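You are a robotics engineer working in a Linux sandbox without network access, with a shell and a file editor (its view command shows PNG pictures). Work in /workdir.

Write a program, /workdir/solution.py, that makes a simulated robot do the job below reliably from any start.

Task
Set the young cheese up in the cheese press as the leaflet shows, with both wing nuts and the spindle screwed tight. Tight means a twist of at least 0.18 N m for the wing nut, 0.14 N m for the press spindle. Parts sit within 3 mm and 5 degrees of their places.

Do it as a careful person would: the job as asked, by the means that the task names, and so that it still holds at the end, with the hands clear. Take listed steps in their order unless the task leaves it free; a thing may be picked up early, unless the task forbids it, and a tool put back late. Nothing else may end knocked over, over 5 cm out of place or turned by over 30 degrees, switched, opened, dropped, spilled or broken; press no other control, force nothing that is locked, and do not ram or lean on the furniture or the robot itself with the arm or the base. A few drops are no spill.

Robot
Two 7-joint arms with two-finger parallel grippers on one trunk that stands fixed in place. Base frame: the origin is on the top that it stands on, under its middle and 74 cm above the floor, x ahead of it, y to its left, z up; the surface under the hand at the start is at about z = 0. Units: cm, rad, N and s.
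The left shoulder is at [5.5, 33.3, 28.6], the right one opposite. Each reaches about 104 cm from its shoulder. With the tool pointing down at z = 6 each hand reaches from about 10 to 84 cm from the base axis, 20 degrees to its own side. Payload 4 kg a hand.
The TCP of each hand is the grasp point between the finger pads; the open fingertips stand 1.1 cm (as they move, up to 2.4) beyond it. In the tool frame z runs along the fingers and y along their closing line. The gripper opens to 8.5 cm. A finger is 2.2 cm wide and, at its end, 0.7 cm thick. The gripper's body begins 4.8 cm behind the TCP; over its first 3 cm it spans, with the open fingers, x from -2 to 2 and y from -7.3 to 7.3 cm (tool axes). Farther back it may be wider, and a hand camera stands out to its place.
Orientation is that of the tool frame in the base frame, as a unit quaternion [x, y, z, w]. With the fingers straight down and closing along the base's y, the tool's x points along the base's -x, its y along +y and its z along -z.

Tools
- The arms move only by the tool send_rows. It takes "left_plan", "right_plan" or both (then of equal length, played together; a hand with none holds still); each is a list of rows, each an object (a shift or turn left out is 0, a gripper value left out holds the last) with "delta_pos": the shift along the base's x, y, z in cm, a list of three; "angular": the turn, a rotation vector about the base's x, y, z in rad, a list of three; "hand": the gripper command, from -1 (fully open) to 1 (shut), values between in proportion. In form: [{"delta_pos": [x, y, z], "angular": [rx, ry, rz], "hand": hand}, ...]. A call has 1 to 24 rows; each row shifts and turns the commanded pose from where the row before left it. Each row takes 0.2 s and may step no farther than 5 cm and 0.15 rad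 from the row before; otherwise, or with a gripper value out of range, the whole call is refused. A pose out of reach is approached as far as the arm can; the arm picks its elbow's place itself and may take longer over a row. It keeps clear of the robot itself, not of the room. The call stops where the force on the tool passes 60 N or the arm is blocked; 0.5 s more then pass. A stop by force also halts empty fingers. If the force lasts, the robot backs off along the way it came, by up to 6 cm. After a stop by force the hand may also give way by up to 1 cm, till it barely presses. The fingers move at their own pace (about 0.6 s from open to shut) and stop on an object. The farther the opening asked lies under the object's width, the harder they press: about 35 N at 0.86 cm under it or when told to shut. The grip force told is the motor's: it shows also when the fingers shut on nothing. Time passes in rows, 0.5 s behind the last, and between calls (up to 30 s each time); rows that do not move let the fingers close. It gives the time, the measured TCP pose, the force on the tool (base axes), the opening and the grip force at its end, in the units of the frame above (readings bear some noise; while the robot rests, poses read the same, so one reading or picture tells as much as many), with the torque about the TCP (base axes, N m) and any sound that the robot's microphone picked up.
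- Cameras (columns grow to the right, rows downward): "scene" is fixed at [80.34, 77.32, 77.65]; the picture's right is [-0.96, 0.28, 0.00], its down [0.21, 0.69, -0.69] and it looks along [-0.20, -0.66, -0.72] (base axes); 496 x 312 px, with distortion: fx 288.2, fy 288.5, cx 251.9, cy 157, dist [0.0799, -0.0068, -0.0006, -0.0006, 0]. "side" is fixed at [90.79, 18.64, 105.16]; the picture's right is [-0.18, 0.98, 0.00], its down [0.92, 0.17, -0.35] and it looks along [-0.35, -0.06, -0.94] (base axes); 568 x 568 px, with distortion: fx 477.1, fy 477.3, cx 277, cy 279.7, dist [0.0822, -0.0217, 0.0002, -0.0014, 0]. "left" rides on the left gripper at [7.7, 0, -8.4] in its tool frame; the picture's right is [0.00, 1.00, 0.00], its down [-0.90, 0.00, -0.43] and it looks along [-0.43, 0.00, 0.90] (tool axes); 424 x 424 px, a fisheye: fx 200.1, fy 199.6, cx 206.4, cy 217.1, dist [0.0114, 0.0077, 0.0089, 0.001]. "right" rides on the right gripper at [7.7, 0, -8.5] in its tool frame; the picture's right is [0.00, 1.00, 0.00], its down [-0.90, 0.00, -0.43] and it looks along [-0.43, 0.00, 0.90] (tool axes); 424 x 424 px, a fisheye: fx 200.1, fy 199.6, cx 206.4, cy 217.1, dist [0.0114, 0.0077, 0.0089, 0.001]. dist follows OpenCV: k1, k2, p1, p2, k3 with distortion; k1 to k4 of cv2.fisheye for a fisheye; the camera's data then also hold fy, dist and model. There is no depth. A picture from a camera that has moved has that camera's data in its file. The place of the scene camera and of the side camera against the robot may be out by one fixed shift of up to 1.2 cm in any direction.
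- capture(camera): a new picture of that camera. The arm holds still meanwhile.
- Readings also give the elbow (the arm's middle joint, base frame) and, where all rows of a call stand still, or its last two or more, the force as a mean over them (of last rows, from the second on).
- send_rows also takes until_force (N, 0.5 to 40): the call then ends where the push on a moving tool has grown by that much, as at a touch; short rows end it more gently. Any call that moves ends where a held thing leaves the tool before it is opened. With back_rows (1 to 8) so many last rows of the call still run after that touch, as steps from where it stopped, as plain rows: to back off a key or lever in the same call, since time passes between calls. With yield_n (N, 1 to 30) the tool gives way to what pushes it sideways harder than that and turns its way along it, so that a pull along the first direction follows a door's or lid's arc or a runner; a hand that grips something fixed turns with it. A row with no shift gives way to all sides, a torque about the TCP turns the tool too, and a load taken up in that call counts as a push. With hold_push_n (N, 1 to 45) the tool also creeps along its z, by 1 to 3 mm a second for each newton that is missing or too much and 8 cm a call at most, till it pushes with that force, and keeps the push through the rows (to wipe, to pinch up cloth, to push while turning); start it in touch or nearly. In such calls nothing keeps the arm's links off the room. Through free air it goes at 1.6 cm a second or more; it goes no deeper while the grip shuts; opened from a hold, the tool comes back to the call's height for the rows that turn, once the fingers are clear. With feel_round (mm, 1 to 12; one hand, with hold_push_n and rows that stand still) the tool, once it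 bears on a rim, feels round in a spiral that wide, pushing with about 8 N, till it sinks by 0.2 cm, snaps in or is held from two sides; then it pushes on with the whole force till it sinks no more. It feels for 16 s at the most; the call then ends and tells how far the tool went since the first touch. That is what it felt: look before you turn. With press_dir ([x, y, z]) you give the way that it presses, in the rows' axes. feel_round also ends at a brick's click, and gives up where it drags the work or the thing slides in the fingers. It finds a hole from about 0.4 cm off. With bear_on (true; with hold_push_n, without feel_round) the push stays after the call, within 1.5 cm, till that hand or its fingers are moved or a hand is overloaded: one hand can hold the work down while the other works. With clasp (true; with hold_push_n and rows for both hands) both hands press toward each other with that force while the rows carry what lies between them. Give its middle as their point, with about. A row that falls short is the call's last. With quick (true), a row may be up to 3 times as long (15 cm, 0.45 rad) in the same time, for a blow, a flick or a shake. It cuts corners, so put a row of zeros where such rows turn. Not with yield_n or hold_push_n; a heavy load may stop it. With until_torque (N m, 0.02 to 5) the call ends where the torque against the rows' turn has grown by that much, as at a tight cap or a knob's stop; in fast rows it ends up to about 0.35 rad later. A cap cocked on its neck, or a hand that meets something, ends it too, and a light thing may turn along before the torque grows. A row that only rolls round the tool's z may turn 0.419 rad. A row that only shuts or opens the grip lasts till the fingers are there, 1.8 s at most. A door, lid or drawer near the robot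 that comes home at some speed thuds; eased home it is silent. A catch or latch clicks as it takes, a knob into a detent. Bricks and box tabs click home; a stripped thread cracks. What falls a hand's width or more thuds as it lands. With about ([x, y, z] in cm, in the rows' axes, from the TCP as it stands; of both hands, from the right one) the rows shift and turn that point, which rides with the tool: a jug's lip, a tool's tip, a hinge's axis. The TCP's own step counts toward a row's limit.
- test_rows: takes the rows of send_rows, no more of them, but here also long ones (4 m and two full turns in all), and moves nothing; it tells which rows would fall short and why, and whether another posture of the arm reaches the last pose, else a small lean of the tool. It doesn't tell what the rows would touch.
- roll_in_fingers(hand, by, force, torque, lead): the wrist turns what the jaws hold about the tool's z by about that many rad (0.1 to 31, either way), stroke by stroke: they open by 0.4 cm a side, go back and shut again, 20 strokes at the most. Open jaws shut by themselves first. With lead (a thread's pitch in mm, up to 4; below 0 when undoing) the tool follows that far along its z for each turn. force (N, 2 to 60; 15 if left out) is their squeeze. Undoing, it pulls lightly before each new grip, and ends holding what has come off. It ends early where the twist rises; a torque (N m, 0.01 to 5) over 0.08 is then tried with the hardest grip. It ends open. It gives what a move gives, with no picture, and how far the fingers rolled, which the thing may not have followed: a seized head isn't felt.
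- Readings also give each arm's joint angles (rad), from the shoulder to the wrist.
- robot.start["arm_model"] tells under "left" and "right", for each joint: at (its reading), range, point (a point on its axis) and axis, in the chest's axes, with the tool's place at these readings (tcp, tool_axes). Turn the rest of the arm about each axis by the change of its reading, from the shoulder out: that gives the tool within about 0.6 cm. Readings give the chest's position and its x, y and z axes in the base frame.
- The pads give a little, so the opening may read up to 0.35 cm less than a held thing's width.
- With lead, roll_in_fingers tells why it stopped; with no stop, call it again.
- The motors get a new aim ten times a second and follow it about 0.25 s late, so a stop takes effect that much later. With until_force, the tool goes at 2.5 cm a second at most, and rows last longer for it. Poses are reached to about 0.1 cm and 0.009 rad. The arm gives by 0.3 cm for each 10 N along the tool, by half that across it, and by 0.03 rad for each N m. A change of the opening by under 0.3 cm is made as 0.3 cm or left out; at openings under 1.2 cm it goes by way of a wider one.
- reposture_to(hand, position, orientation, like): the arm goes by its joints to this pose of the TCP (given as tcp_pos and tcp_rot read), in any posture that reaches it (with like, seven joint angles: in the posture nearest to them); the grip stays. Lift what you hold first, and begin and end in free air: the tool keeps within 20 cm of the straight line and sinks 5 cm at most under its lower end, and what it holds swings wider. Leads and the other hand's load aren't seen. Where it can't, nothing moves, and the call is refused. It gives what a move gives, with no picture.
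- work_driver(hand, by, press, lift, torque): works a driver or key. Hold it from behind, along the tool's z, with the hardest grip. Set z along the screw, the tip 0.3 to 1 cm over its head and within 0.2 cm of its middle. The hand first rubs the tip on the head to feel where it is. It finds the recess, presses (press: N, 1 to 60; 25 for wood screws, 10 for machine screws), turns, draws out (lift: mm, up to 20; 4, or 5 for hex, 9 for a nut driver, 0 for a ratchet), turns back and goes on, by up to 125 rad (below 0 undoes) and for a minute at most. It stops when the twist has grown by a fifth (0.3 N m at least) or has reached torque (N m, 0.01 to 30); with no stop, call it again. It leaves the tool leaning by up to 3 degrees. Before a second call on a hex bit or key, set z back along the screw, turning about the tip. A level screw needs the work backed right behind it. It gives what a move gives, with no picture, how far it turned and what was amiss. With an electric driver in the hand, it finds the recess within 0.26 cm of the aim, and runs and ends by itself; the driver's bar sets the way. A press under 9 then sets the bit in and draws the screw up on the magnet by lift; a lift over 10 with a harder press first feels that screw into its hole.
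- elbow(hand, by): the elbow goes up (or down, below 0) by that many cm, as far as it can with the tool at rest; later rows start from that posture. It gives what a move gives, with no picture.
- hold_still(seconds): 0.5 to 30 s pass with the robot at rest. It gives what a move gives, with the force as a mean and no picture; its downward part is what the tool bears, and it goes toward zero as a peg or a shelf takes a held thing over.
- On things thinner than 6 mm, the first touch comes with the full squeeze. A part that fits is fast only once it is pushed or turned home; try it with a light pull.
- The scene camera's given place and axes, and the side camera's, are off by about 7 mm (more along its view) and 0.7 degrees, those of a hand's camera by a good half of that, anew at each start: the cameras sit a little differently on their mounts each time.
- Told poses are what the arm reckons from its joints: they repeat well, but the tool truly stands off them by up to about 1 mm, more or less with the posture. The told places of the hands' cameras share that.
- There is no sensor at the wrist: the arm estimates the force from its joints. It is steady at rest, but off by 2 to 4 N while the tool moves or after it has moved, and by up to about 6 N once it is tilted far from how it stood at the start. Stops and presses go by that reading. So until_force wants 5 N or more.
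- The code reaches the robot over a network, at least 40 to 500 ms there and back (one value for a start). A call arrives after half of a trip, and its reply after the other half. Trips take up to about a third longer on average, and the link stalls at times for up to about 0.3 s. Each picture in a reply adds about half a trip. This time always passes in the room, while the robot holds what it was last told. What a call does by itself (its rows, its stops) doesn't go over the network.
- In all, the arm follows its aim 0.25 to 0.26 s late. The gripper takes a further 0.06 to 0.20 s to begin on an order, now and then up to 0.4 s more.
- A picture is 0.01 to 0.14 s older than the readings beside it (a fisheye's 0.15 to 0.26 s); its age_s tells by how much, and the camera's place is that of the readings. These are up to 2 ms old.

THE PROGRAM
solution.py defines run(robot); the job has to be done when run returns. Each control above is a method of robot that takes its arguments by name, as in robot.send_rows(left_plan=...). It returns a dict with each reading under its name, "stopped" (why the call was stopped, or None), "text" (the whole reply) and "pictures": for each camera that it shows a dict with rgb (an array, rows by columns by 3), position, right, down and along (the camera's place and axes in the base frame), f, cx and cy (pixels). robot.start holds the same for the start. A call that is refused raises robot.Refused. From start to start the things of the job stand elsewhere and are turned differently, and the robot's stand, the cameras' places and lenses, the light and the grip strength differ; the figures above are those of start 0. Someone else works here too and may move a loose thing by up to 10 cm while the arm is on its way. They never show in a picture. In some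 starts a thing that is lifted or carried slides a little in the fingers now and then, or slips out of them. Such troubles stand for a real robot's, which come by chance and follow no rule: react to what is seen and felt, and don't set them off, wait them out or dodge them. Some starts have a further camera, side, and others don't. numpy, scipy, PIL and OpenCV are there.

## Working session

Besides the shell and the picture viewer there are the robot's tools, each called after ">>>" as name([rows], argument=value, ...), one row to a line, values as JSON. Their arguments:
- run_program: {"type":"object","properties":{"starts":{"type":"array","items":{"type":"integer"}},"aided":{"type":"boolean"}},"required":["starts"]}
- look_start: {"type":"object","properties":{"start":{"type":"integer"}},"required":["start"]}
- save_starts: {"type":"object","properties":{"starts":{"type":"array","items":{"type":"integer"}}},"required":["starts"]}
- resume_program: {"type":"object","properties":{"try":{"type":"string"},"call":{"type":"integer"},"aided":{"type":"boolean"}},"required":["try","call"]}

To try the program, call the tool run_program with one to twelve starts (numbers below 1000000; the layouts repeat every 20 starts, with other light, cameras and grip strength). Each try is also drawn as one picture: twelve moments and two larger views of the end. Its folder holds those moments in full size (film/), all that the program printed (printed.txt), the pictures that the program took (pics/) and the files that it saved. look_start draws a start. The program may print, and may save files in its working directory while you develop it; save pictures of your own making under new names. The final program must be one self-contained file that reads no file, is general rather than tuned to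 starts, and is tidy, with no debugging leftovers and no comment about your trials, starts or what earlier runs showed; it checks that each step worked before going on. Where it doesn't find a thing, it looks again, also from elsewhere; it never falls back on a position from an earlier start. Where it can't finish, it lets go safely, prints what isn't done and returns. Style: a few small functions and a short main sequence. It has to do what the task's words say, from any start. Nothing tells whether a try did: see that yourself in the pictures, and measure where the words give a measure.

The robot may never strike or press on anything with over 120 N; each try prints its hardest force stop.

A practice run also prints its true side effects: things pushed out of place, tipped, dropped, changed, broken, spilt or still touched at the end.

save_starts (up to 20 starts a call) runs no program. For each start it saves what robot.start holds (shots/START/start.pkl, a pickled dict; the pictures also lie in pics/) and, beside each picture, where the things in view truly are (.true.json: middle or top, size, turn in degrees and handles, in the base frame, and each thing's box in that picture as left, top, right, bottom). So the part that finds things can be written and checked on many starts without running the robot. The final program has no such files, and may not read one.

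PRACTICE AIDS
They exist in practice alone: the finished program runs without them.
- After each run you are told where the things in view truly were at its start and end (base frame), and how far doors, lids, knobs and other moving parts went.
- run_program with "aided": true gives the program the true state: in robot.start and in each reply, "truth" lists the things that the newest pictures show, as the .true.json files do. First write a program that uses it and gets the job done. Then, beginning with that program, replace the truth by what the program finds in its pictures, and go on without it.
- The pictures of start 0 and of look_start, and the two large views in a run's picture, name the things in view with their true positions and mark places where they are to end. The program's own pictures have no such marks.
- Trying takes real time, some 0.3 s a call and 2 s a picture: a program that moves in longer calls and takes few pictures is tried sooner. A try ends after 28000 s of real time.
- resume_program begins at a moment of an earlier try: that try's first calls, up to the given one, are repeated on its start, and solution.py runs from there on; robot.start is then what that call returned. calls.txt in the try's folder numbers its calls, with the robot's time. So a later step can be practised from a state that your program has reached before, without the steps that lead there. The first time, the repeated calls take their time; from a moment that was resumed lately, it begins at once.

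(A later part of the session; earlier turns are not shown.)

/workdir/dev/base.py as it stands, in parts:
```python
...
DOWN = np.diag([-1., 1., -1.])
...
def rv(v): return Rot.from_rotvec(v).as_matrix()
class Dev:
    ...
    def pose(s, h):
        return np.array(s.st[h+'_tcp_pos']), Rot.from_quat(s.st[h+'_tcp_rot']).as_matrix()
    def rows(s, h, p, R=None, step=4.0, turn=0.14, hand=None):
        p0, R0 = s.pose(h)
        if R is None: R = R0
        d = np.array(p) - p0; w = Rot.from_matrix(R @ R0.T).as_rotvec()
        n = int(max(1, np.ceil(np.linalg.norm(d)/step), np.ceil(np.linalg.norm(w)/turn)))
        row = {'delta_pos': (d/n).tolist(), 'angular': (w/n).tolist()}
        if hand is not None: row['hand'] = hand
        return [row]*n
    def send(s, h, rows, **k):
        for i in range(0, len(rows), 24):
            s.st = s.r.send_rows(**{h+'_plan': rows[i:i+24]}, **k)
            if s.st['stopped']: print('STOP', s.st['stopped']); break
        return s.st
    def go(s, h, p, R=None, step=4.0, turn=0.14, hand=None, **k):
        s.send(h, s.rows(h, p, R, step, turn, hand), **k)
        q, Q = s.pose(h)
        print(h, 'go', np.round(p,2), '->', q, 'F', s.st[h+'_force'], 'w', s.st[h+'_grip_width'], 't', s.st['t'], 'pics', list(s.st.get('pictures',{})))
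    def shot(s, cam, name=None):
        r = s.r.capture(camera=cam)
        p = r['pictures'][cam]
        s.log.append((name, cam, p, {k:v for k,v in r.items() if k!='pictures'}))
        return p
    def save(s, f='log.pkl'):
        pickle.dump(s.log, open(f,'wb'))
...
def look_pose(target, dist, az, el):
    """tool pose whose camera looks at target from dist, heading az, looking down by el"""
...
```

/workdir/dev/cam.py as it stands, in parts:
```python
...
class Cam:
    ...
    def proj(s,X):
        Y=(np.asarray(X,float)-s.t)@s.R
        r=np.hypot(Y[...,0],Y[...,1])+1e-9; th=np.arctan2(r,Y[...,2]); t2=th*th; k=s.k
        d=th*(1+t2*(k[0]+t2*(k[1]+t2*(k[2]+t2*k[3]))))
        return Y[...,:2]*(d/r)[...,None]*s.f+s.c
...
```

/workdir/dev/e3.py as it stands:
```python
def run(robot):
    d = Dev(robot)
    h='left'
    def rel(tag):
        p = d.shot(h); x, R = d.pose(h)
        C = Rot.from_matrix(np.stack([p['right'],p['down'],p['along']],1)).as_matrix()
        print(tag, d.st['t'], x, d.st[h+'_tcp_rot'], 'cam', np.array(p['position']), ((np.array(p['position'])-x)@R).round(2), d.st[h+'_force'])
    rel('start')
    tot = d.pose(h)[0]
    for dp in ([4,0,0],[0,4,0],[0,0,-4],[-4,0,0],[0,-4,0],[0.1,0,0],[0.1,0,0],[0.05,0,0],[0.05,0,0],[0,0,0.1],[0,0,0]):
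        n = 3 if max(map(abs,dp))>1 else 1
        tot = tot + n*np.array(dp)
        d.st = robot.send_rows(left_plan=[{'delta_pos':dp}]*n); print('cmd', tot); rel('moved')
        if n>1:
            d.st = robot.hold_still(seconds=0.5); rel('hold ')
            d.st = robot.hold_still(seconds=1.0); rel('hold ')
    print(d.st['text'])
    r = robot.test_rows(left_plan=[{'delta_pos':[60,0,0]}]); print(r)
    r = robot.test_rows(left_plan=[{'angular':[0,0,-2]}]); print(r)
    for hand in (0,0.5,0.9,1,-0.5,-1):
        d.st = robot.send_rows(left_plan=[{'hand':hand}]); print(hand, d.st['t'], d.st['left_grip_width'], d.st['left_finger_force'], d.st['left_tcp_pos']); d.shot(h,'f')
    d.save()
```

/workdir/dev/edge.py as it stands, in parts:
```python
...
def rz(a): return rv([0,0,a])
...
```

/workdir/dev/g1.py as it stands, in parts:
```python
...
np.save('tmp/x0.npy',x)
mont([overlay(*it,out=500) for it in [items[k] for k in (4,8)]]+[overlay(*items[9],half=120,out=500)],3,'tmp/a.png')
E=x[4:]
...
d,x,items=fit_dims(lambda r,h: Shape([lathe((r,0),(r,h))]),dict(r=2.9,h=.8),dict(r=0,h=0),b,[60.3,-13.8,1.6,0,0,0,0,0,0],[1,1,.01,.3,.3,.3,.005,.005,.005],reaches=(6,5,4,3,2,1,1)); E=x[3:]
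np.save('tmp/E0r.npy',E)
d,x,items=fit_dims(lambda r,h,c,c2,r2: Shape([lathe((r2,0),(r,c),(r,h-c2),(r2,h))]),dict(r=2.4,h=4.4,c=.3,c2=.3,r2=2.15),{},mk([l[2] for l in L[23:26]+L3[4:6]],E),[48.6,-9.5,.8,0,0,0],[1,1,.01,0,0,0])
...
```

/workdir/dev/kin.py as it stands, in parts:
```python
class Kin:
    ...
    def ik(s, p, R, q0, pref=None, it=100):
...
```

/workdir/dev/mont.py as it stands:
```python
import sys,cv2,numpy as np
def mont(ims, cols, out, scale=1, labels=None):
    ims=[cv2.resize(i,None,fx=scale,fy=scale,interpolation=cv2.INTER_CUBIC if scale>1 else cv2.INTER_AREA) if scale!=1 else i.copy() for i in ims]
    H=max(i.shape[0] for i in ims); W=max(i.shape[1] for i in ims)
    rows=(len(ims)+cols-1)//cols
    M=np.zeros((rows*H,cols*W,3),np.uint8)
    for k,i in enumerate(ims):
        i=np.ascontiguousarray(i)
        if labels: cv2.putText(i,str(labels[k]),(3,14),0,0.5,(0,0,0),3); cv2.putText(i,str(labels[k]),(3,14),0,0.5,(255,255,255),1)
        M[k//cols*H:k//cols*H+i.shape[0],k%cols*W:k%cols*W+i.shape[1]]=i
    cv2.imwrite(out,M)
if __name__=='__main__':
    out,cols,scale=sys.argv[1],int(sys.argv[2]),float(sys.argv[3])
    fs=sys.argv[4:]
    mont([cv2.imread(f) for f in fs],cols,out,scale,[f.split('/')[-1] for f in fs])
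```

View /workdir/tmp/b.png

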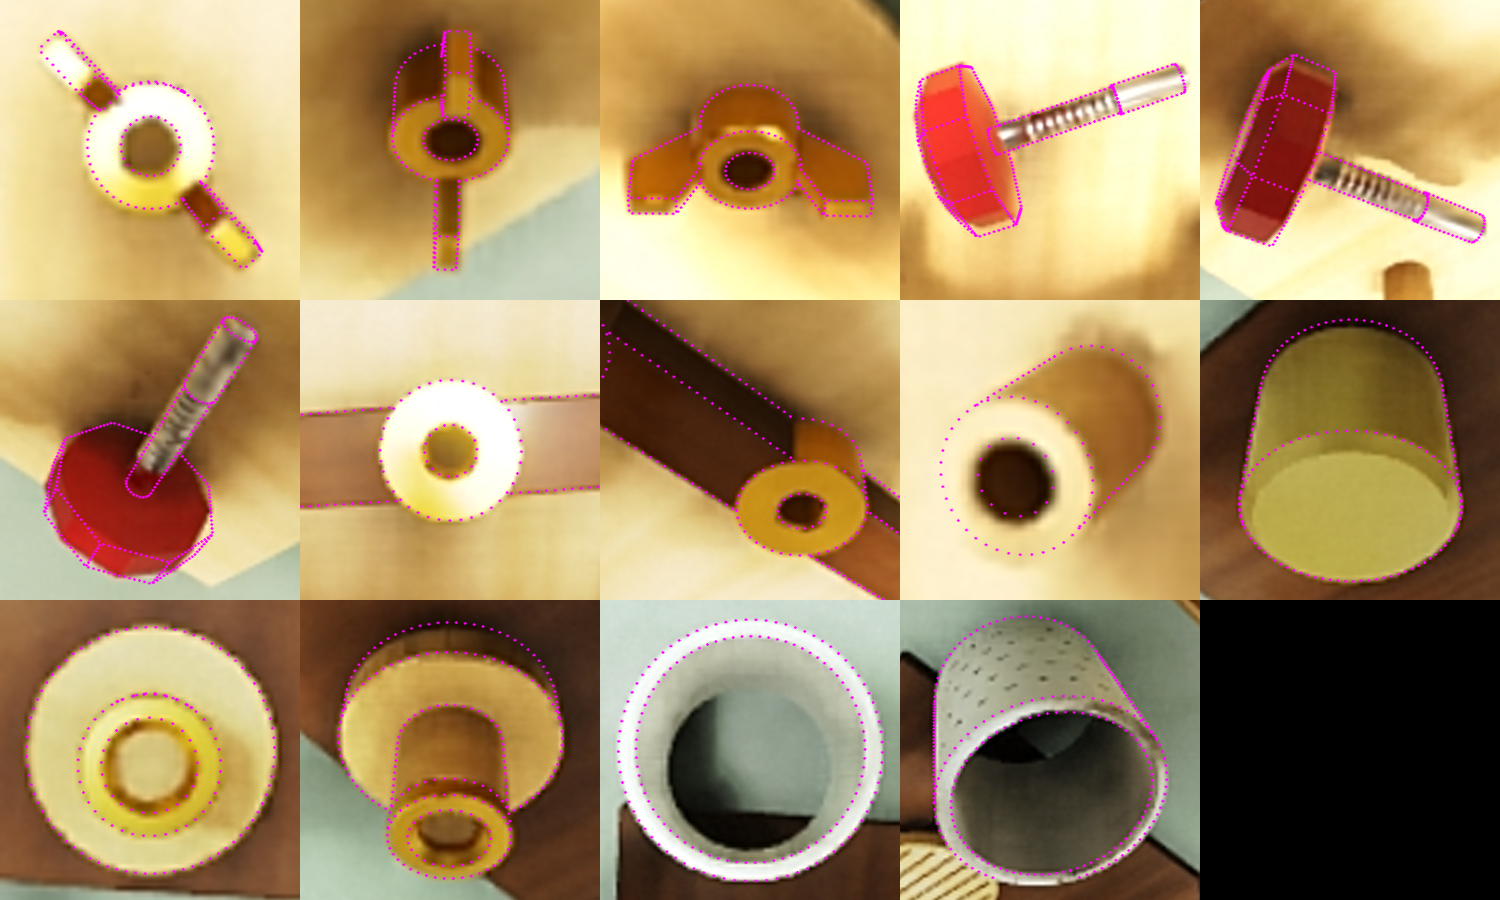

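```bash
cd /workdir
cat > dev/e4.py <<'EOF'
def run(robot):
    d = Dev(robot)
    K = {h: Kin(robot.start, h) for h in ('left','right')}
    def rep(h, p, R):
        pref = np.array([0,0.5,0,1.6,0,1.0,0.])
        q, ep, er = K[h].ik(np.array(p), R, pref, pref)
        print('ik', q.round(2), ep, er)
        d.st = robot.reposture_to(hand=h, position=list(map(float,p)), orientation=Rot.from_matrix(R).as_quat().tolist(), like=q.tolist())
    BACK = rz(np.pi) @ DOWN
    rep('left', [55, 20, 30], BACK)
    p, R = look_pose([55,20,37], 26, np.pi/2, 0.0)
    R = R.copy()
    # camera on the upper side
    p, R = look_pose([55,20,37], 27, np.pi/2, 0.0)
    Rr = rv([0,np.pi,0]) @ R; pr = np.array([55,20,37]) + rv([0,np.pi,0]) @ (p - [55,20,37])
    print(pr, Rr)
    rep('right', pr, Rr)
    for yaw in (0, -np.pi/2):
        d.go('left', [55,20,30], rz(yaw)@BACK)
        for hand in ((-1, 1) if yaw == 0 else (-1,-0.55,0.5)):
            d.st = robot.send_rows(left_plan=[{'hand':hand}]+[{}])
            d.shot('right', 'g'); d.log[-1][3].update({k:v for k,v in d.st.items() if k!='pictures'})
            d.shot('left', 'own'); d.log[-1][3].update({k:v for k,v in d.st.items() if k!='pictures'})
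    d.save()
EOF
cat dev/base.py dev/kin.py dev/e4.py > solution.py
```

```text
(no output)
```

>>> run_program(starts=[0], aided=true)

```text
start 0: the program crashed; ended at 9 s after 2 calls; force stops 0; side effects: none; picture: runs/006_start0/film.png
truly, at the start (base frame, cm): cheese press middle [44.3, 12.9, 7.5], turned -97.0 degrees; draining disc middle [60.3, -13.8, 2.0], turned 86.0 degrees; cheese mould middle [69.7, -11.5, 3.3], turned -109.0 degrees; young cheese middle [48.6, -9.5, 3.0], turned -32.0 degrees; wooden follower middle [40.5, -23.0, 2.8], turned 67.0 degrees; crossbar middle [61.4, 37.6, 1.6], turned -86.0 degrees; press spindle middle [47.5, 46.1, 3.3], turned -72.0 degrees; wing nut middle [52.9, 29.5, 1.9], turned 43.0 degrees; wing nut middle [58.3, 52.0, 1.9], turned -108.0 degrees; mould parts board middle [52.4, -19.3, 0.8], turned 86.0 degrees; spindle parts board middle [52.1, 39.6, 1.9], turned 87.0 degrees; cheese press leaflet middle [24.8, 7.6, 13.3], turned 92.0 degrees
truly, at the end (base frame, cm): cheese press middle [44.3, 12.9, 7.5], turned -97.0 degrees; draining disc middle [60.3, -13.8, 2.0], turned 86.0 degrees; cheese mould middle [69.7, -11.5, 3.3], turned -109.0 degrees; young cheese middle [48.6, -9.5, 3.0], turned -32.0 degrees; wooden follower middle [40.5, -23.0, 2.8], turned 67.0 degrees; crossbar middle [61.4, 37.6, 1.6], turned -86.0 degrees; press spindle middle [47.5, 46.1, 3.3], turned -72.0 degrees; wing nut middle [52.9, 29.5, 1.9], turned 43.0 degrees; wing nut middle [58.3, 52.0, 1.9], turned -108.0 degrees; mould parts board middle [52.4, -19.3, 0.8], turned 86.0 degrees; spindle parts board middle [52.1, 39.6, 1.9], turned 87.0 degrees; cheese press leaflet middle [24.8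, 7.6, 13.3], turned 92.0 degrees
ik [ 0.24  0.49 -0.03  1.24  0.01  1.42 -0.27] 0.005726922225510052 0.00023147361880524958
[55.        3.94182  33.687705] [[-8.41760977e-17  1.00000000e+00 -1.07989355e-16]
 [-4.30500000e-01  6.12323400e-17  9.02600000e-01]
 [ 9.02600000e-01  1.22464680e-16  4.30500000e-01]]
ik [-0.41  2.05 -1.92  1.62  0.17  0.5   1.69] 0.0073992618095599086 0.0008694343295543322
Traceback (most recent call last):
  File "solution.py", line 86, in run
    rep('right', pr, Rr)
    ~~~^^^^^^^^^^^^^^^^^
  File "solution.py", line 77, in rep
    d.st = robot.reposture_to(hand=h, position=list(map(float,p)), orientation=Rot.from_matrix(R).as_quat().tolist(), like=q.tolist())
           ~~~~~~~~~~~~~~~~~~^^^^^^^^^^^^^^^^^^^^^^^^^^^^^^^^^^^^^^^^^^^^^^^^^^^^^^^^^^^^^^^^^^^^^^^^^^^^^^^^^^^^^^^^^^^^^^^^^^^^^^^^^
Refused: it found no way there; nothing moved
```

```bash
cd /workdir; cat > dev/g2.py <<'EOF'
from edge import *; from mont import mont
L=pickle.load(open('runs/006_start0/log.pkl','rb')); E=np.load('tmp/E0r.npy')
ims=[]
for k,l in enumerate(L[::2]):
    c=Cam(l[2],E); R=Rot.from_quat(l[3]['left_tcp_rot']).as_matrix(); p=np.array(l[3]['left_tcp_pos'])
    ax=0 if k<2 else 1
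    a,z=np.meshgrid(np.arange(-12,12,0.05),np.arange(-26,4,0.05))
    u=c.proj(p+a[...,None]*R[:,ax]+z[...,None]*R[:,2]).astype(np.float32)
    im=cv2.remap(np.ascontiguousarray(c.rgb[:,:,::-1]),u[...,0],u[...,1],cv2.INTER_CUBIC)
    im=(255*(im/255.)**0.6).astype(np.uint8)
    for v in range(-12,12,2):
        cv2.line(im,((v+12)*20,0),((v+12)*20,600),(0,0,255) if v==0 else (255,160,0),1); cv2.putText(im,str(v),((v+12)*20+2,595),0,.35,(0,0,255))
    for v in range(-26,4,2):
        cv2.line(im,(0,(v+26)*20),(480,(v+26)*20),(0,0,255) if v==0 else (255,160,0),1); cv2.putText(im,str(v),(2,(v+26)*20-2),0,.35,(0,0,255))
    ims.append(im); print(l[3]['left_grip_width'])
mont([ims[k] for k in (1,2,3,4)],4,'tmp/a.png')
EOF
python3 dev/g2.py
```

```text
Traceback (most recent call last):
  File "/workdir/dev/g2.py", line 2, in <module>
    L=pickle.load(open('runs/006_start0/log.pkl','rb')); E=np.load('tmp/E0r.npy')
                  ~~~~^^^^^^^^^^^^^^^^^^^^^^^^^^^^^^^^
FileNotFoundError: [Errno 2] No such file or directory: 'runs/006_start0/log.pkl'
```

View /workdir/tmp/a.png

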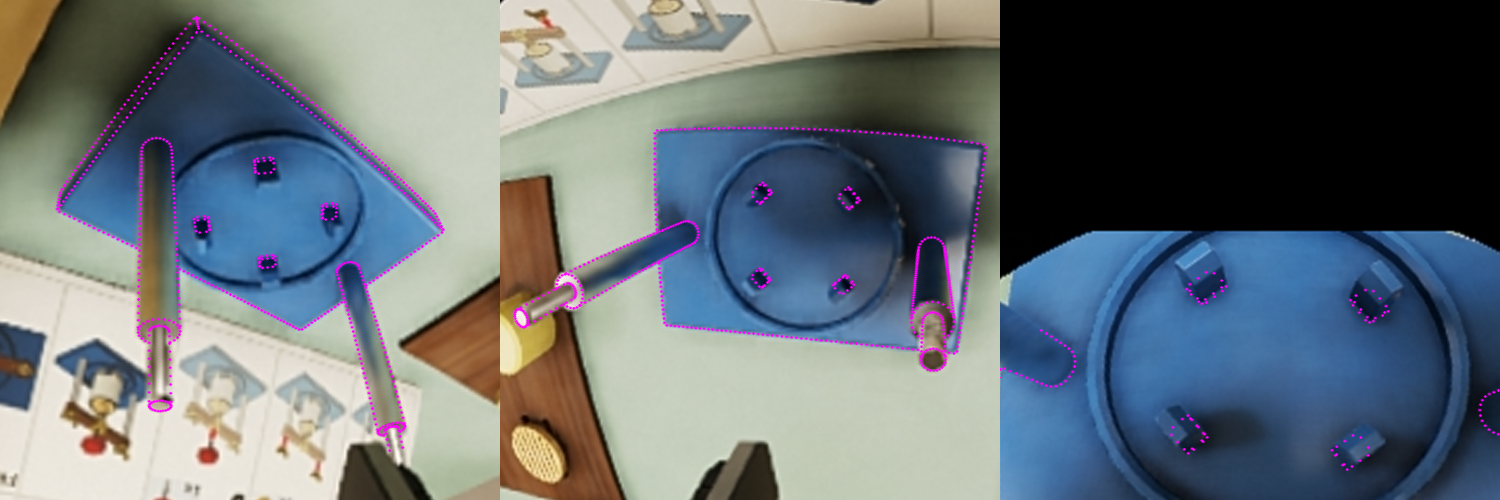

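```bash
cd /workdir; python3 - <<'EOF'
s=open('dev/e4.py').read()
a=s.index("    p, R = look_pose([55,20,37], 26"); b=s.index("    for yaw in")
s=s[:a]+"""    rep('right', [55,-25,34], BACK)
    p, R = look_pose([55,20,37], 27, np.pi/2, 0.0)
    d.go('right', [55,-15,38], rz(np.pi/2)@DOWN)
    d.go('right', p, R); print(d.st['right_joint angles'])
"""+s[b:]
open('dev/e4.py','w').write(s)
EOF
cat dev/base.py dev/kin.py dev/e4.py > solution.py; sed -i 's/006_start0/007_start0/' dev/g2.py; rm tmp/a.png
```

```text
(no output)
```

>>> run_program(starts=[0], aided=true)

```text
start 0: the program ran to its end; ended at 40 s after 21 calls; force stops 0; side effects: none; picture: runs/007_start0/film.png
truly, at the start (base frame, cm): cheese press middle [44.3, 12.9, 7.5], turned -97.0 degrees; draining disc middle [60.3, -13.8, 2.0], turned 86.0 degrees; cheese mould middle [69.7, -11.5, 3.3], turned -109.0 degrees; young cheese middle [48.6, -9.5, 3.0], turned -32.0 degrees; wooden follower middle [40.5, -23.0, 2.8], turned 67.0 degrees; crossbar middle [61.4, 37.6, 1.6], turned -86.0 degrees; press spindle middle [47.5, 46.1, 3.3], turned -72.0 degrees; wing nut middle [52.9, 29.5, 1.9], turned 43.0 degrees; wing nut middle [58.3, 52.0, 1.9], turned -108.0 degrees; mould parts board middle [52.4, -19.3, 0.8], turned 86.0 degrees; spindle parts board middle [52.1, 39.6, 1.9], turned 87.0 degrees; cheese press leaflet middle [24.8, 7.6, 13.3], turned 92.0 degrees
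truly, at the end (base frame, cm): cheese press middle [44.3, 12.9, 7.5], turned -97.0 degrees; draining disc middle [60.3, -13.8, 2.0], turned 86.0 degrees; cheese mould middle [69.7, -11.5, 3.3], turned -109.0 degrees; young cheese middle [48.6, -9.5, 3.0], turned -32.0 degrees; wooden follower middle [40.5, -23.0, 2.8], turned 67.0 degrees; crossbar middle [61.4, 37.6, 1.6], turned -86.0 degrees; press spindle middle [47.5, 46.1, 3.3], turned -72.0 degrees; wing nut middle [52.9, 29.5, 1.9], turned 43.0 degrees; wing nut middle [58.3, 52.0, 1.9], turned -108.0 degrees; spindle parts board middle [52.1, 39.6, 1.9], turned 87.0 degrees; cheese press leaflet middle [24.8, 7.6, 13.3], turned 92.0 degrees
ik [ 0.24  0.49 -0.03  1.24  0.01  1.42 -0.27] 0.005726922225510052 0.00023147361880524958
ik [ 0.15  0.45 -0.02  1.17  0.01  1.52 -0.16] 0.006892002860368746 0.0002590219185125237
right go [ 55 -15  38] -> [ 54.97 -15.03  37.87] F [-3.4, -1.1, -1.2] w 8.51 t 20.4 pics []
right go [55.    3.94 40.31] -> [54.99  3.95 40.5 ] F [-1.9, -3.0, 0.8] w 8.51 t 23.1 pics []
[0.154, 0.51, -0.042, 1.438, -1.189, 1.237, -1.293]
left go [55 20 30] -> [55.02 20.04 30.03] F [-0.6, 0.5, -0.1] w 8.51 t 24.2 pics []
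left go [55 20 30] -> [55.   20.03 30.03] F [0.5, 0.3, 0.2] w 0.0 t 32.1 pics []
```

```bash
cd /workdir; python3 dev/g2.py
```

```text
8.51
0.0
8.47
6.59
2.07
```

View /workdir/tmp/a.png

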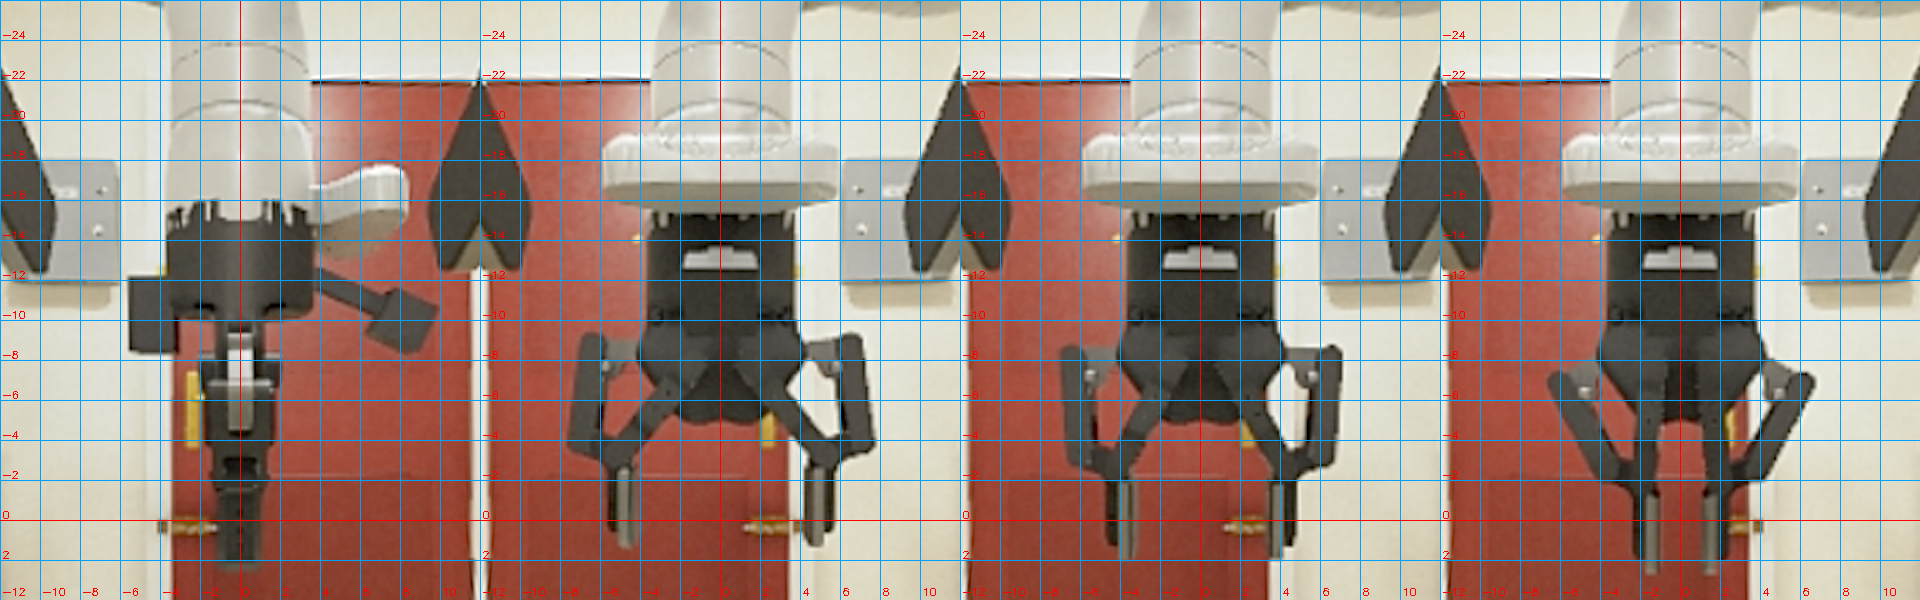

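```bash
cd /workdir
cat >> dev/base.py <<'EOF'
Z = np.array([0,0,1.])
def unit(v): v=np.asarray(v,float); return v/np.linalg.norm(v)
def frame(z, x):
    z = unit(z); y = unit(np.cross(z, x)); return np.stack([np.cross(y, z), y, z], 1)
def head(a): return np.array([np.cos(a), np.sin(a), 0.])
def tip(w): return 1.15 + np.sqrt(5.715**2 - (w/2-0.5)**2) - 4.31
def _fine(s, h, p, R=None, step=3.0):
    s.send(h, s.rows(h, p, R, step)+[{}])
    for _ in range(2):
        if np.linalg.norm(s.pose(h)[0]-p) > 0.04: s.send(h, s.rows(h, p, R))
def _grip(s, h, w):
    s.send(h, [{'hand': float(np.clip(1-w/4.25,-1,1))}, {}]); print('grip', w, '->', s.st[h+'_grip_width'], s.st[h+'_finger_force'], s.st[h+'_force'], s.st['t'])
def _home(s, h, p):
    K = Kin(s.r.start, h); R = rz(np.pi)@DOWN; pref = np.array([0,0.5,0,1.6,0,1.0,0.])
    q, ep, er = K.ik(np.array(p), R, pref, pref)
    s.st = s.r.reposture_to(hand=h, position=list(map(float,p)), orientation=Rot.from_matrix(R).as_quat().tolist(), like=q.tolist())
def _tr(s, *names):
    r = s.r.capture(camera='side')
    for t in r['truth']:
        if t['name'] in names: print('  TRUTH', t['name'], t['centre'], t['yaw'], t['tilt'], t['foot_top_z'])
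def _say(s, h, tag=''):
    k = s.st; x, R = s.pose(h)
    extra = [l for l in k['text'].split('\n') if not l.startswith(('t:','left_','right_','chest','left j','right j'))]
    print(tag, 't', k['t'], x, 'yaw %.3f'%np.arctan2(R[1,0],R[0,0]), 'F', k[h+'_force'], 'T', k[h+'_wrist_torque'], 'w', k[h+'_grip_width'], k[h+'_finger_force'], extra or '')
Dev.fine=_fine; Dev.grip=_grip; Dev.home=_home; Dev.tr=_tr; Dev.say=_say
EOF
cat > dev/e5.py <<'EOF'
def run(robot):
    d = Dev(robot)
    d.home('left', [48,36,30]); d.home('right', [48,-30,30])
    P = np.array([44.3,12.87,0]); a = np.radians(-96.5)
    h = 'right'
    Rp = frame(-Z, head(a+np.pi/4+np.pi/2))
    def pick(name, base, axis, zg, w, ask):
        R = frame(-np.array(axis), head(0)); g = np.array(base) + unit(axis)*(zg+tip(w))
        d.fine(h, np.r_[g[:2], 22], R); d.grip(h, min(8.5,w+2)); d.fine(h, g+unit(axis)*5, R); d.fine(h, g, R); d.grip(h, ask); d.shot(h, name)
        d.fine(h, g+Z*3); d.say(h,'lifted'); d.shot(h, name)
        d.fine(h, np.r_[g[:2], 24]); d.fine(h, P+Z*24, Rp); d.tr(name)
        return zg+tip(w)
    def put(name, zb, off, w):
        d.fine(h, P+Z*(zb+off+2), Rp); d.say(h,'above'); d.shot(h, name)
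        d.send(h, d.rows(h, P+Z*(zb+off), Rp, step=0.3), until_force=6); d.say(h,'down'); d.shot(h, name); d.tr(name)
        d.grip(h, w+0.8); d.say(h,'open'); d.fine(h, P+Z*24, Rp); d.shot(h, name); d.tr(name, 'cheese press')
    off = pick('draining disc', [60.28,-13.83,1.6], Z, 0.25, 5.8, 5.5); put('draining disc', 1.6, off, 5.8)
    off = pick('cheese mould', [69.14,-11.49,0.6], [0.184,-0.016,0.983], 3.2, 5.8, 5.5); put('cheese mould', 2.0, off, 5.8)
    off = pick('young cheese', [48.62,-9.52,0.8], Z, 3.0, 4.8, 4.55); put('young cheese', 4.5, off, 4.8)
    off = pick('wooden follower', [40.5,-23,0.8], Z, 1.8, 2.35, 1.9); put('wooden follower', 6.2, off, 2.35)
    d.go(h, [48,-30,26], rz(np.pi)@DOWN)
    h = 'left'
    b = np.array([61.43,37.55,0.8]); R = frame(-Z, head(np.radians(-86.2))); off = 0.25+tip(3.2)
    d.fine(h, b+Z*12, R); d.grip(h, 5); d.fine(h, b+Z*off, R); d.grip(h, 0); d.fine(h, b+Z*22); d.shot(h,'bar')
    R = frame(-Z, head(a))
    d.fine(h, P+Z*22, R); d.fine(h, P+Z*(15.4+off), R); d.shot(h,'bar'); d.tr('crossbar')
    d.send(h, d.rows(h, P+Z*(11.8+off), R, step=0.3), until_force=8); d.say(h,'down'); d.shot(h,'bar'); d.tr('crossbar')
    d.grip(h, 5); d.fine(h, P+Z*24); d.tr('crossbar','cheese press'); d.shot(h,'bar')
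    d.save()
EOF
cat dev/base.py dev/kin.py dev/e5.py > solution.py
```

```text
(no output)
```

>>> run_program(starts=[0], aided=true)

```text
start 0: the program ran to its end; ended at 225 s after 164 calls; force stops 0; side effects: none; picture: runs/008_start0/film.png
truly, at the start (base frame, cm): cheese press middle [44.3, 12.9, 7.5], turned -97.0 degrees; draining disc middle [60.3, -13.8, 2.0], turned 86.0 degrees; cheese mould middle [69.7, -11.5, 3.3], turned -109.0 degrees; young cheese middle [48.6, -9.5, 3.0], turned -32.0 degrees; wooden follower middle [40.5, -23.0, 2.8], turned 67.0 degrees; crossbar middle [61.4, 37.6, 1.6], turned -86.0 degrees; press spindle middle [47.5, 46.1, 3.3], turned -72.0 degrees; wing nut middle [52.9, 29.5, 1.9], turned 43.0 degrees; wing nut middle [58.3, 52.0, 1.9], turned -108.0 degrees; mould parts board middle [52.4, -19.3, 0.8], turned 86.0 degrees; spindle parts board middle [52.1, 39.6, 1.9], turned 87.0 degrees; cheese press leaflet middle [24.8, 7.6, 13.3], turned 92.0 degrees
truly, at the end (base frame, cm): cheese press middle [44.3, 12.9, 7.5], turned -97.0 degrees; draining disc middle [44.2, 12.9, 2.2], turned 119.0 degrees; cheese mould middle [44.3, 12.9, 5.4], turned -71.0 degrees; wooden follower middle [44.3, 12.8, 8.9], turned 106.0 degrees; crossbar middle [44.3, 13.0, 13.0], turned -96.0 degrees; press spindle middle [46.5, 45.8, 3.1], turned -162.0 degrees; wing nut middle [52.9, 29.5, 1.9], turned 43.0 degrees; wing nut middle [58.3, 52.0, 1.9], turned -108.0 degrees; cheese press leaflet middle [24.8, 7.6, 13.3], turned 92.0 degrees; mould parts board middle [52.4, -19.3, 0.8], turned 86.0 degrees; spindle parts board middle [52.1, 39.6, 1.9], turned 87.0 degrees
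.06] w 4.62 33.7 ["stopped in row 7 (right hand): the force on the tool changed by as much as was asked; the commanded pose now lies on the row's line, as far along as the tool got"]
  TRUTH young cheese [44.3, 12.9, 4.8] 4.0 0 [2.6, 7.0]
grip 5.6 -> 5.59 0.1 [-1.4, 0.4, -0.7] 140.9
open t 140.9 [44.26 12.85 10.36] yaw 0.673 F [-1.4, 0.4, -0.7] T [-0.14, -0.14, 0.07] w 5.59 0.1 
  TRUTH cheese press [44.3, 12.9, 7.5] -97.0 0 [0.0, 15.0]
  TRUTH young cheese [44.3, 12.9, 4.8] 4.0 0 [2.6, 7.0]
grip 4.35 -> 4.4 0.0 [-1.1, 0.2, -0.4] 150.9
grip 1.9 -> 2.37 20.1 [-0.5, 0.0, 1.7] 160.2
lifted t 163.1 [ 40.49 -23.     8.13] yaw 0.004 F [0.2, -0.7, -0.1] T [-0.04, 0.17, 0.25] w 2.37 20.3 
  TRUTH wooden follower [44.3, 12.8, 21.7] 106.0 1 [19.7, 23.7]
above t 176.6 [44.29 12.9  12.56] yaw 0.671 F [-1.3, 0.5, -0.1] T [-0.21, -0.14, 0.1] w 2.37 20.6 
STOP stopped in row 7 (right hand): the force on the tool changed by as much as was asked; the commanded pose now lies on the row's line, as far along as the tool got
down t 179.3 [44.4  12.93 11.28] yaw 0.671 F [0.1, -1.0, 2.4] T [-0.07, 0.12, 0.08] w 2.37 20.4 ["stopped in row 7 (right hand): the force on the tool changed by as much as was asked; the commanded pose now lies on the row's line, as far along as the tool got"]
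  TRUTH wooden follower [44.4, 12.9, 8.9] 106.0 0 [7.0, 10.9]
grip 3.1500000000000004 -> 3.15 0.0 [0.7, -0.5, 1.2] 181.7
open t 181.7 [44.34 12.84 11.27] yaw 0.671 F [0.7, -0.5, 1.2] T [-0.15, 0.26, 0.05] w 3.15 0.0 
  TRUTH cheese press [44.3, 12.9, 7.5] -97.0 0 [0.0, 15.0]
  TRUTH wooden follower [44.3, 12.8, 8.9] 106.0 0 [7.0, 10.9]
right go [ 48 -30  26] -> [ 47.96 -29.9   25.99] F [-1.2, 1.5, -1.3] w 3.15 t 190.8 pics []
grip 5 -> 5.03 0.1 [-0.3, 0.6, 1.0] 197.6
grip 0 -> 3.18 34.8 [0.4, 0.4, 1.7] 203.1
  TRUTH crossbar [44.3, 13.0, 16.3] -97.0 0 [15.5, 17.1]
STOP stopped in row 12 (left hand): the force on the tool changed by as much as was asked; the commanded pose now lies on the row's line, as far along as the tool got
down t 218.0 [44.28 12.87 14.84] yaw -1.681 F [-1.5, -0.3, 3.1] T [0.03, -0.3, -0.02] w 3.18 35.0 ["stopped in row 12 (left hand): the force on the tool changed by as much as was asked; the commanded pose now lies on the row's line, as far along as the tool got"]
  TRUTH crossbar [44.3, 13.0, 13.0] -96.0 0 [12.2, 13.8]
grip 5 -> 5.03 0.0 [-1.1, -0.5, 2.6] 220.5
  TRUTH cheese press [44.3, 12.9, 7.5] -97.0 0 [0.0, 15.0]
  TRUTH crossbar [44.3, 13.0, 13.0] -96.0 0 [12.2, 13.8]
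```

```bash
cd /workdir; head -c 3300 runs/008_start0/printed.txt; tail -1 runs/008_start0/calls.txt; python3 -c "
import sys; sys.path.insert(0,'dev')
from mont import *
import pickle
L=pickle.load(open('runs/008_start0/log.pkl','rb'))
K=[1,3,4,6,8,9,11,13,16,18,19,21]
mont([L[k][2]['rgb'][100:380,70:350,::-1] for k in K],6,'tmp/a.png',1.1,[(k,L[k][0]) for k in K])
"
```

```text
grip 7.8 -> 7.81 0.1 [-0.7, -0.3, -0.8] 22.5
grip 5.5 -> 5.81 20.5 [-1.5, -2.3, 0.5] 31.7
lifted t 35.4 [ 60.29 -13.81   6.92] yaw -0.002 F [0.3, -0.3, -0.8] T [-0.13, 0.08, 0.02] w 5.81 20.7 
  TRUTH draining disc [44.3, 12.8, 22.0] 122.0 1 [21.6, 22.5]
above t 48.1 [44.24 12.91  5.82] yaw 0.679 F [1.1, -0.2, 0.6] T [-0.09, 0.19, 0.04] w 5.77 19.2 
STOP stopped in row 4 (right hand): the force on the tool changed by as much as was asked; the commanded pose now lies on the row's line, as far along as the tool got
down t 50.2 [44.28 12.8   5.46] yaw 0.677 F [-0.4, -0.9, 1.9] T [-0.02, -0.02, 0.04] w 5.77 19.6 ["stopped in row 4 (right hand): the force on the tool changed by as much as was asked; the commanded pose now lies on the row's line, as far along as the tool got"]
  TRUTH draining disc [44.3, 12.8, 3.5] 123.0 0 [3.1, 3.9]
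grip 6.6 -> 6.62 0.1 [-0.4, -1.5, 1.9] 52.5
open t 52.5 [44.25 12.85  5.48] yaw 0.673 F [-0.4, -1.5, 1.9] T [0.14, -0.1, 0.03] w 6.62 0.1 
  TRUTH cheese press [44.3, 12.9, 7.5] -97.0 0 [0.0, 15.0]
  TRUTH draining disc [44.2, 12.9, 2.2] 119.0 0 [1.8, 2.6]
grip 7.8 -> 7.84 0.0 [-1.0, -0.4, 0.2] 64.8
grip 5.5 -> 5.81 20.1 [-0.7, -0.3, -1.7] 76.5
lifted t 80.4 [ 70.07 -11.5    8.7 ] yaw 0.005 F [-1.4, 0.8, -0.6] T [-0.15, -0.13, 0.12] w 5.81 20.0 
  TRUTH cheese mould [44.3, 12.9, 21.5] -71.0 0 [18.7, 24.3]
above t 95.3 [44.28 12.84  9.2 ] yaw 0.666 F [-0.7, -0.8, -0.5] T [0.06, -0.03, 0.12] w 5.81 20.8 
STOP stopped in row 7 (right hand): the force on the tool changed by as much as was asked; the commanded pose now lies on the row's line, as far along as the tool got
down t 98.1 [44.29 12.88  7.89] yaw 0.674 F [-1.3, 0.5, 1.2] T [-0.2, -0.19, 0.13] w 5.81 20.1 ["stopped in row 7 (right hand): the force on the tool changed by as much as was asked; the commanded pose now lies on the row's line, as far along as the tool got"]
  TRUTH cheese mould [44.3, 12.9, 5.4] -71.0 0 [2.6, 8.2]
grip 6.6 -> 6.59 0.0 [-1.2, 0.5, 0.9] 100.3
open t 100.3 [44.29 12.88  7.88] yaw 0.674 F [-1.2, 0.5, 0.9] T [-0.21, -0.14, 0.14] w 6.59 0.0 
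  TRUTH cheese press [44.3, 12.9, 7.5] -97.0 0 [0.0, 15.0]
  TRUTH cheese mould [44.3, 12.9, 5.4] -71.0 0 [2.6, 8.2]
grip 6.8 -> 6.88 0.1 [1.1, -0.3, 0.0] 109.2
grip 4.55 -> 4.74 4.8 [-1.4, -2.4, 0.3] 118.6
lifted t 122.5 [48.57 -9.45  9.07] yaw -0.000 F [-0.8, -1.5, -1.7] T [0.06, -0.08, 0.14] w 4.74 4.4 
  TRUTH young cheese [44.3, 12.9, 21.1] 6.0 1 [18.8, 23.3]
above t 135.6 [44.27 13.02 11.71] yaw 0.673 F [-0.7, -1.7, -2.0] T [0.18, -0.02, 0.09] w 4.74 4.3 
STOP stopped in row 7 (right hand): the force on the tool changed by as much as was asked; the commanded pose now lies on the row's line, as far along as the tool got
down t 138.5 [44.27 12.85 10.37] yaw 0.673 F [-1.1, 0.0, 0.4] T [-0.14, -0.12, 0.06] w 4.62 33.7 ["stopped in row 7 (right hand): the force on the tool changed by as much as was asked; the commanded pose now lies on the row's line, as far along as the tool got"]
  TRUTH young cheese [44.3, 12.9, 4.8] 4.0 0 [2.6, 7.0]
grip 5.6 -> 5.59 0.1 [-1.4, 0.4, -0.7] 140.9
open t 140.9 [44.26 12.85 10.36] yaw 0.673 F [-1.4, 0.4, -0.7] T [-0.14, -0.14, 0.07] w 5.59 0.1 
  TRUTH cheese press [44.3, 12.9, 7.5] -97.0 0 [0.0, 15.0]
  TRUTH young cheese [44.3, 12.9, 4.8] 4.0 0 [2.6, 7.0]
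grip 4.35 ->164 225.1 s capture
```

View /workdir/tmp/a.png

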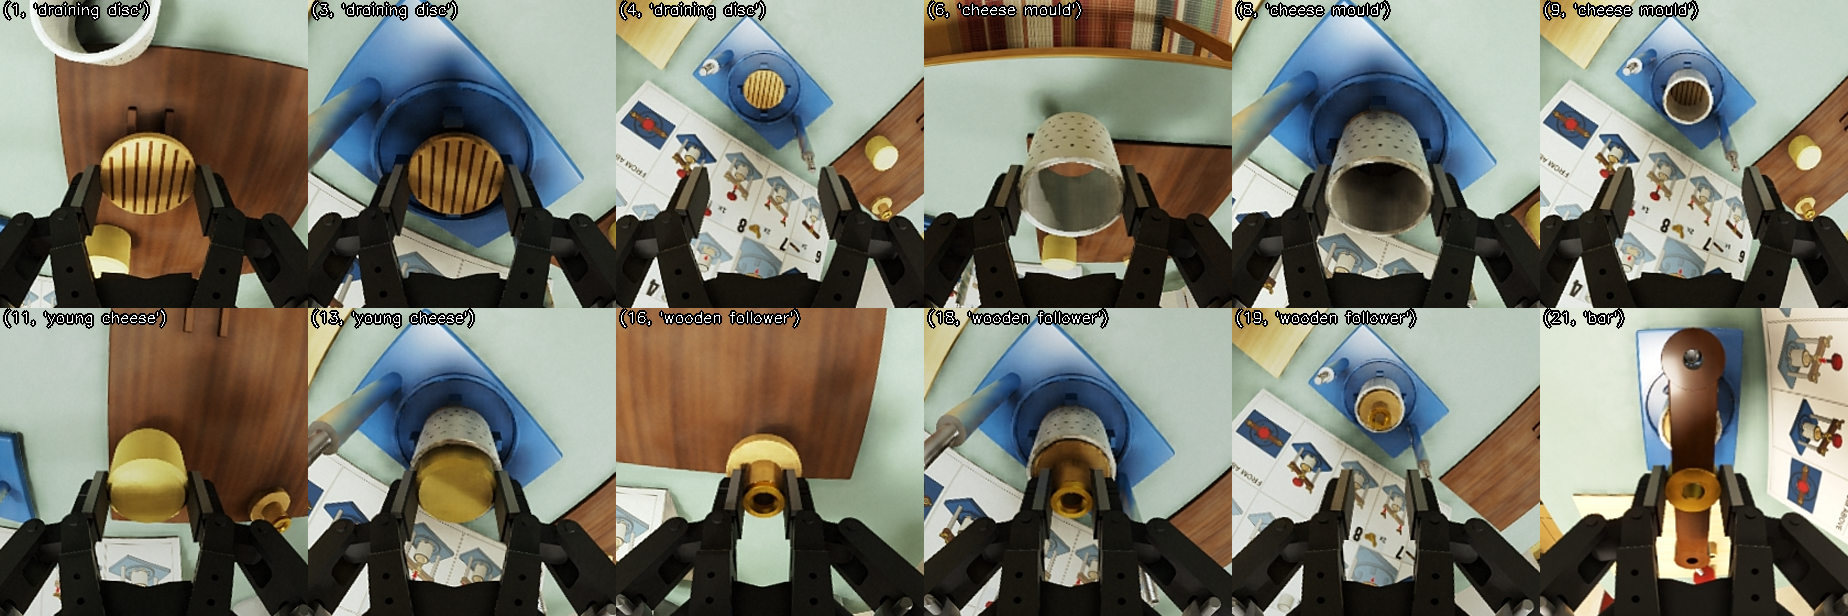

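```bash
cd /workdir
python3 -c "
import pickle
L=pickle.load(open('runs/008_start0/log.pkl','rb'))
for k,l in enumerate(L):
    for t in l[3]['truth']:
        if t['name']=='press spindle': print(k,l[0],t['centre'],t['yaw'],t['tilt'],end=' | ')
"
cat > dev/e6.py <<'EOF'
def run(robot):
    d = Dev(robot); d.st = robot.hold_still(seconds=0.5)
    P = np.array([44.3,12.87,0]); a = np.radians(-96.5); h='left'
    S = P - 7*head(a)
    n = np.array([52.9,29.46,0.8]); R = frame(-Z, head(np.radians(43))); off = 0.3+tip(1.8)
    d.fine(h, np.r_[n[:2],24], R); d.fine(h, n+Z*8, R); d.grip(h, 4); d.fine(h, n+Z*off, R); d.grip(h, 0); d.fine(h, n+Z*22); d.shot(h,'nut')
    R = frame(-Z, head(2.3))
    d.fine(h, S+Z*22, R); d.fine(h, S+Z*(15.4+off), R); d.shot(h,'nut'); d.tr('wing nut'); print(d.st['left_joint angles'])
    d.send(h, d.rows(h, S+Z*(13.6+off), R, step=0.15), until_force=6); d.say(h,'down'); d.shot(h,'nut'); d.tr('wing nut')
    for k in range(8):
        for j in range(4):
            d.st = robot.send_rows(left_plan=[{'angular':[0,0,-np.pi/16]}]*4, hold_push_n=5, until_torque=0.15); d.say(h,'%d.%d'%(k,j))
            if d.st['stopped']: break
        d.tr('wing nut','cheese press')
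        if d.st['stopped']: break
        d.grip(h, 4.8); d.st = robot.send_rows(left_plan=[{'angular':[0,0,np.pi/8]}]*8); d.grip(h, 0)
    d.shot(h,'nut')
    d.save()
EOF
cat dev/base.py dev/kin.py dev/e6.py > solution.py
```

```text
0 draining disc [47.5, 46.1, 3.3] -72.0 90 | 1 draining disc [47.5, 46.1, 3.3] -72.0 90 | 2 draining disc [47.5, 46.1, 3.3] -72.0 90 | 3 draining disc [47.5, 46.1, 3.3] -72.0 90 | 4 draining disc [47.5, 46.1, 3.3] -72.0 90 | 5 cheese mould [47.5, 46.1, 3.3] -72.0 90 | 6 cheese mould [47.5, 46.1, 3.3] -72.0 90 | 7 cheese mould [47.5, 46.1, 3.3] -72.0 90 | 8 cheese mould [47.5, 46.1, 3.3] -72.0 90 | 9 cheese mould [47.5, 46.1, 3.3] -72.0 90 | 10 young cheese [47.5, 46.1, 3.3] -72.0 90 | 11 young cheese [47.5, 46.1, 3.3] -72.0 90 | 12 young cheese [47.5, 46.1, 3.3] -72.0 90 | 13 young cheese [47.5, 46.1, 3.3] -72.0 90 | 14 young cheese [47.5, 46.1, 3.3] -72.0 90 | 15 wooden follower [47.5, 46.1, 3.3] -72.0 90 | 16 wooden follower [47.5, 46.1, 3.3] -72.0 90 | 17 wooden follower [47.5, 46.1, 3.3] -72.0 90 | 18 wooden follower [47.5, 46.1, 3.3] -72.0 90 | 19 wooden follower [47.5, 46.1, 3.3] -72.0 90 | 20 bar [46.5, 45.8, 3.1] -162.0 90 | 21 bar [46.5, 45.8, 3.1] -162.0 90 | 22 bar [46.5, 45.8, 3.1] -162.0 90 | 23 bar [46.5, 45.8, 3.1] -162.0 90 | 
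```

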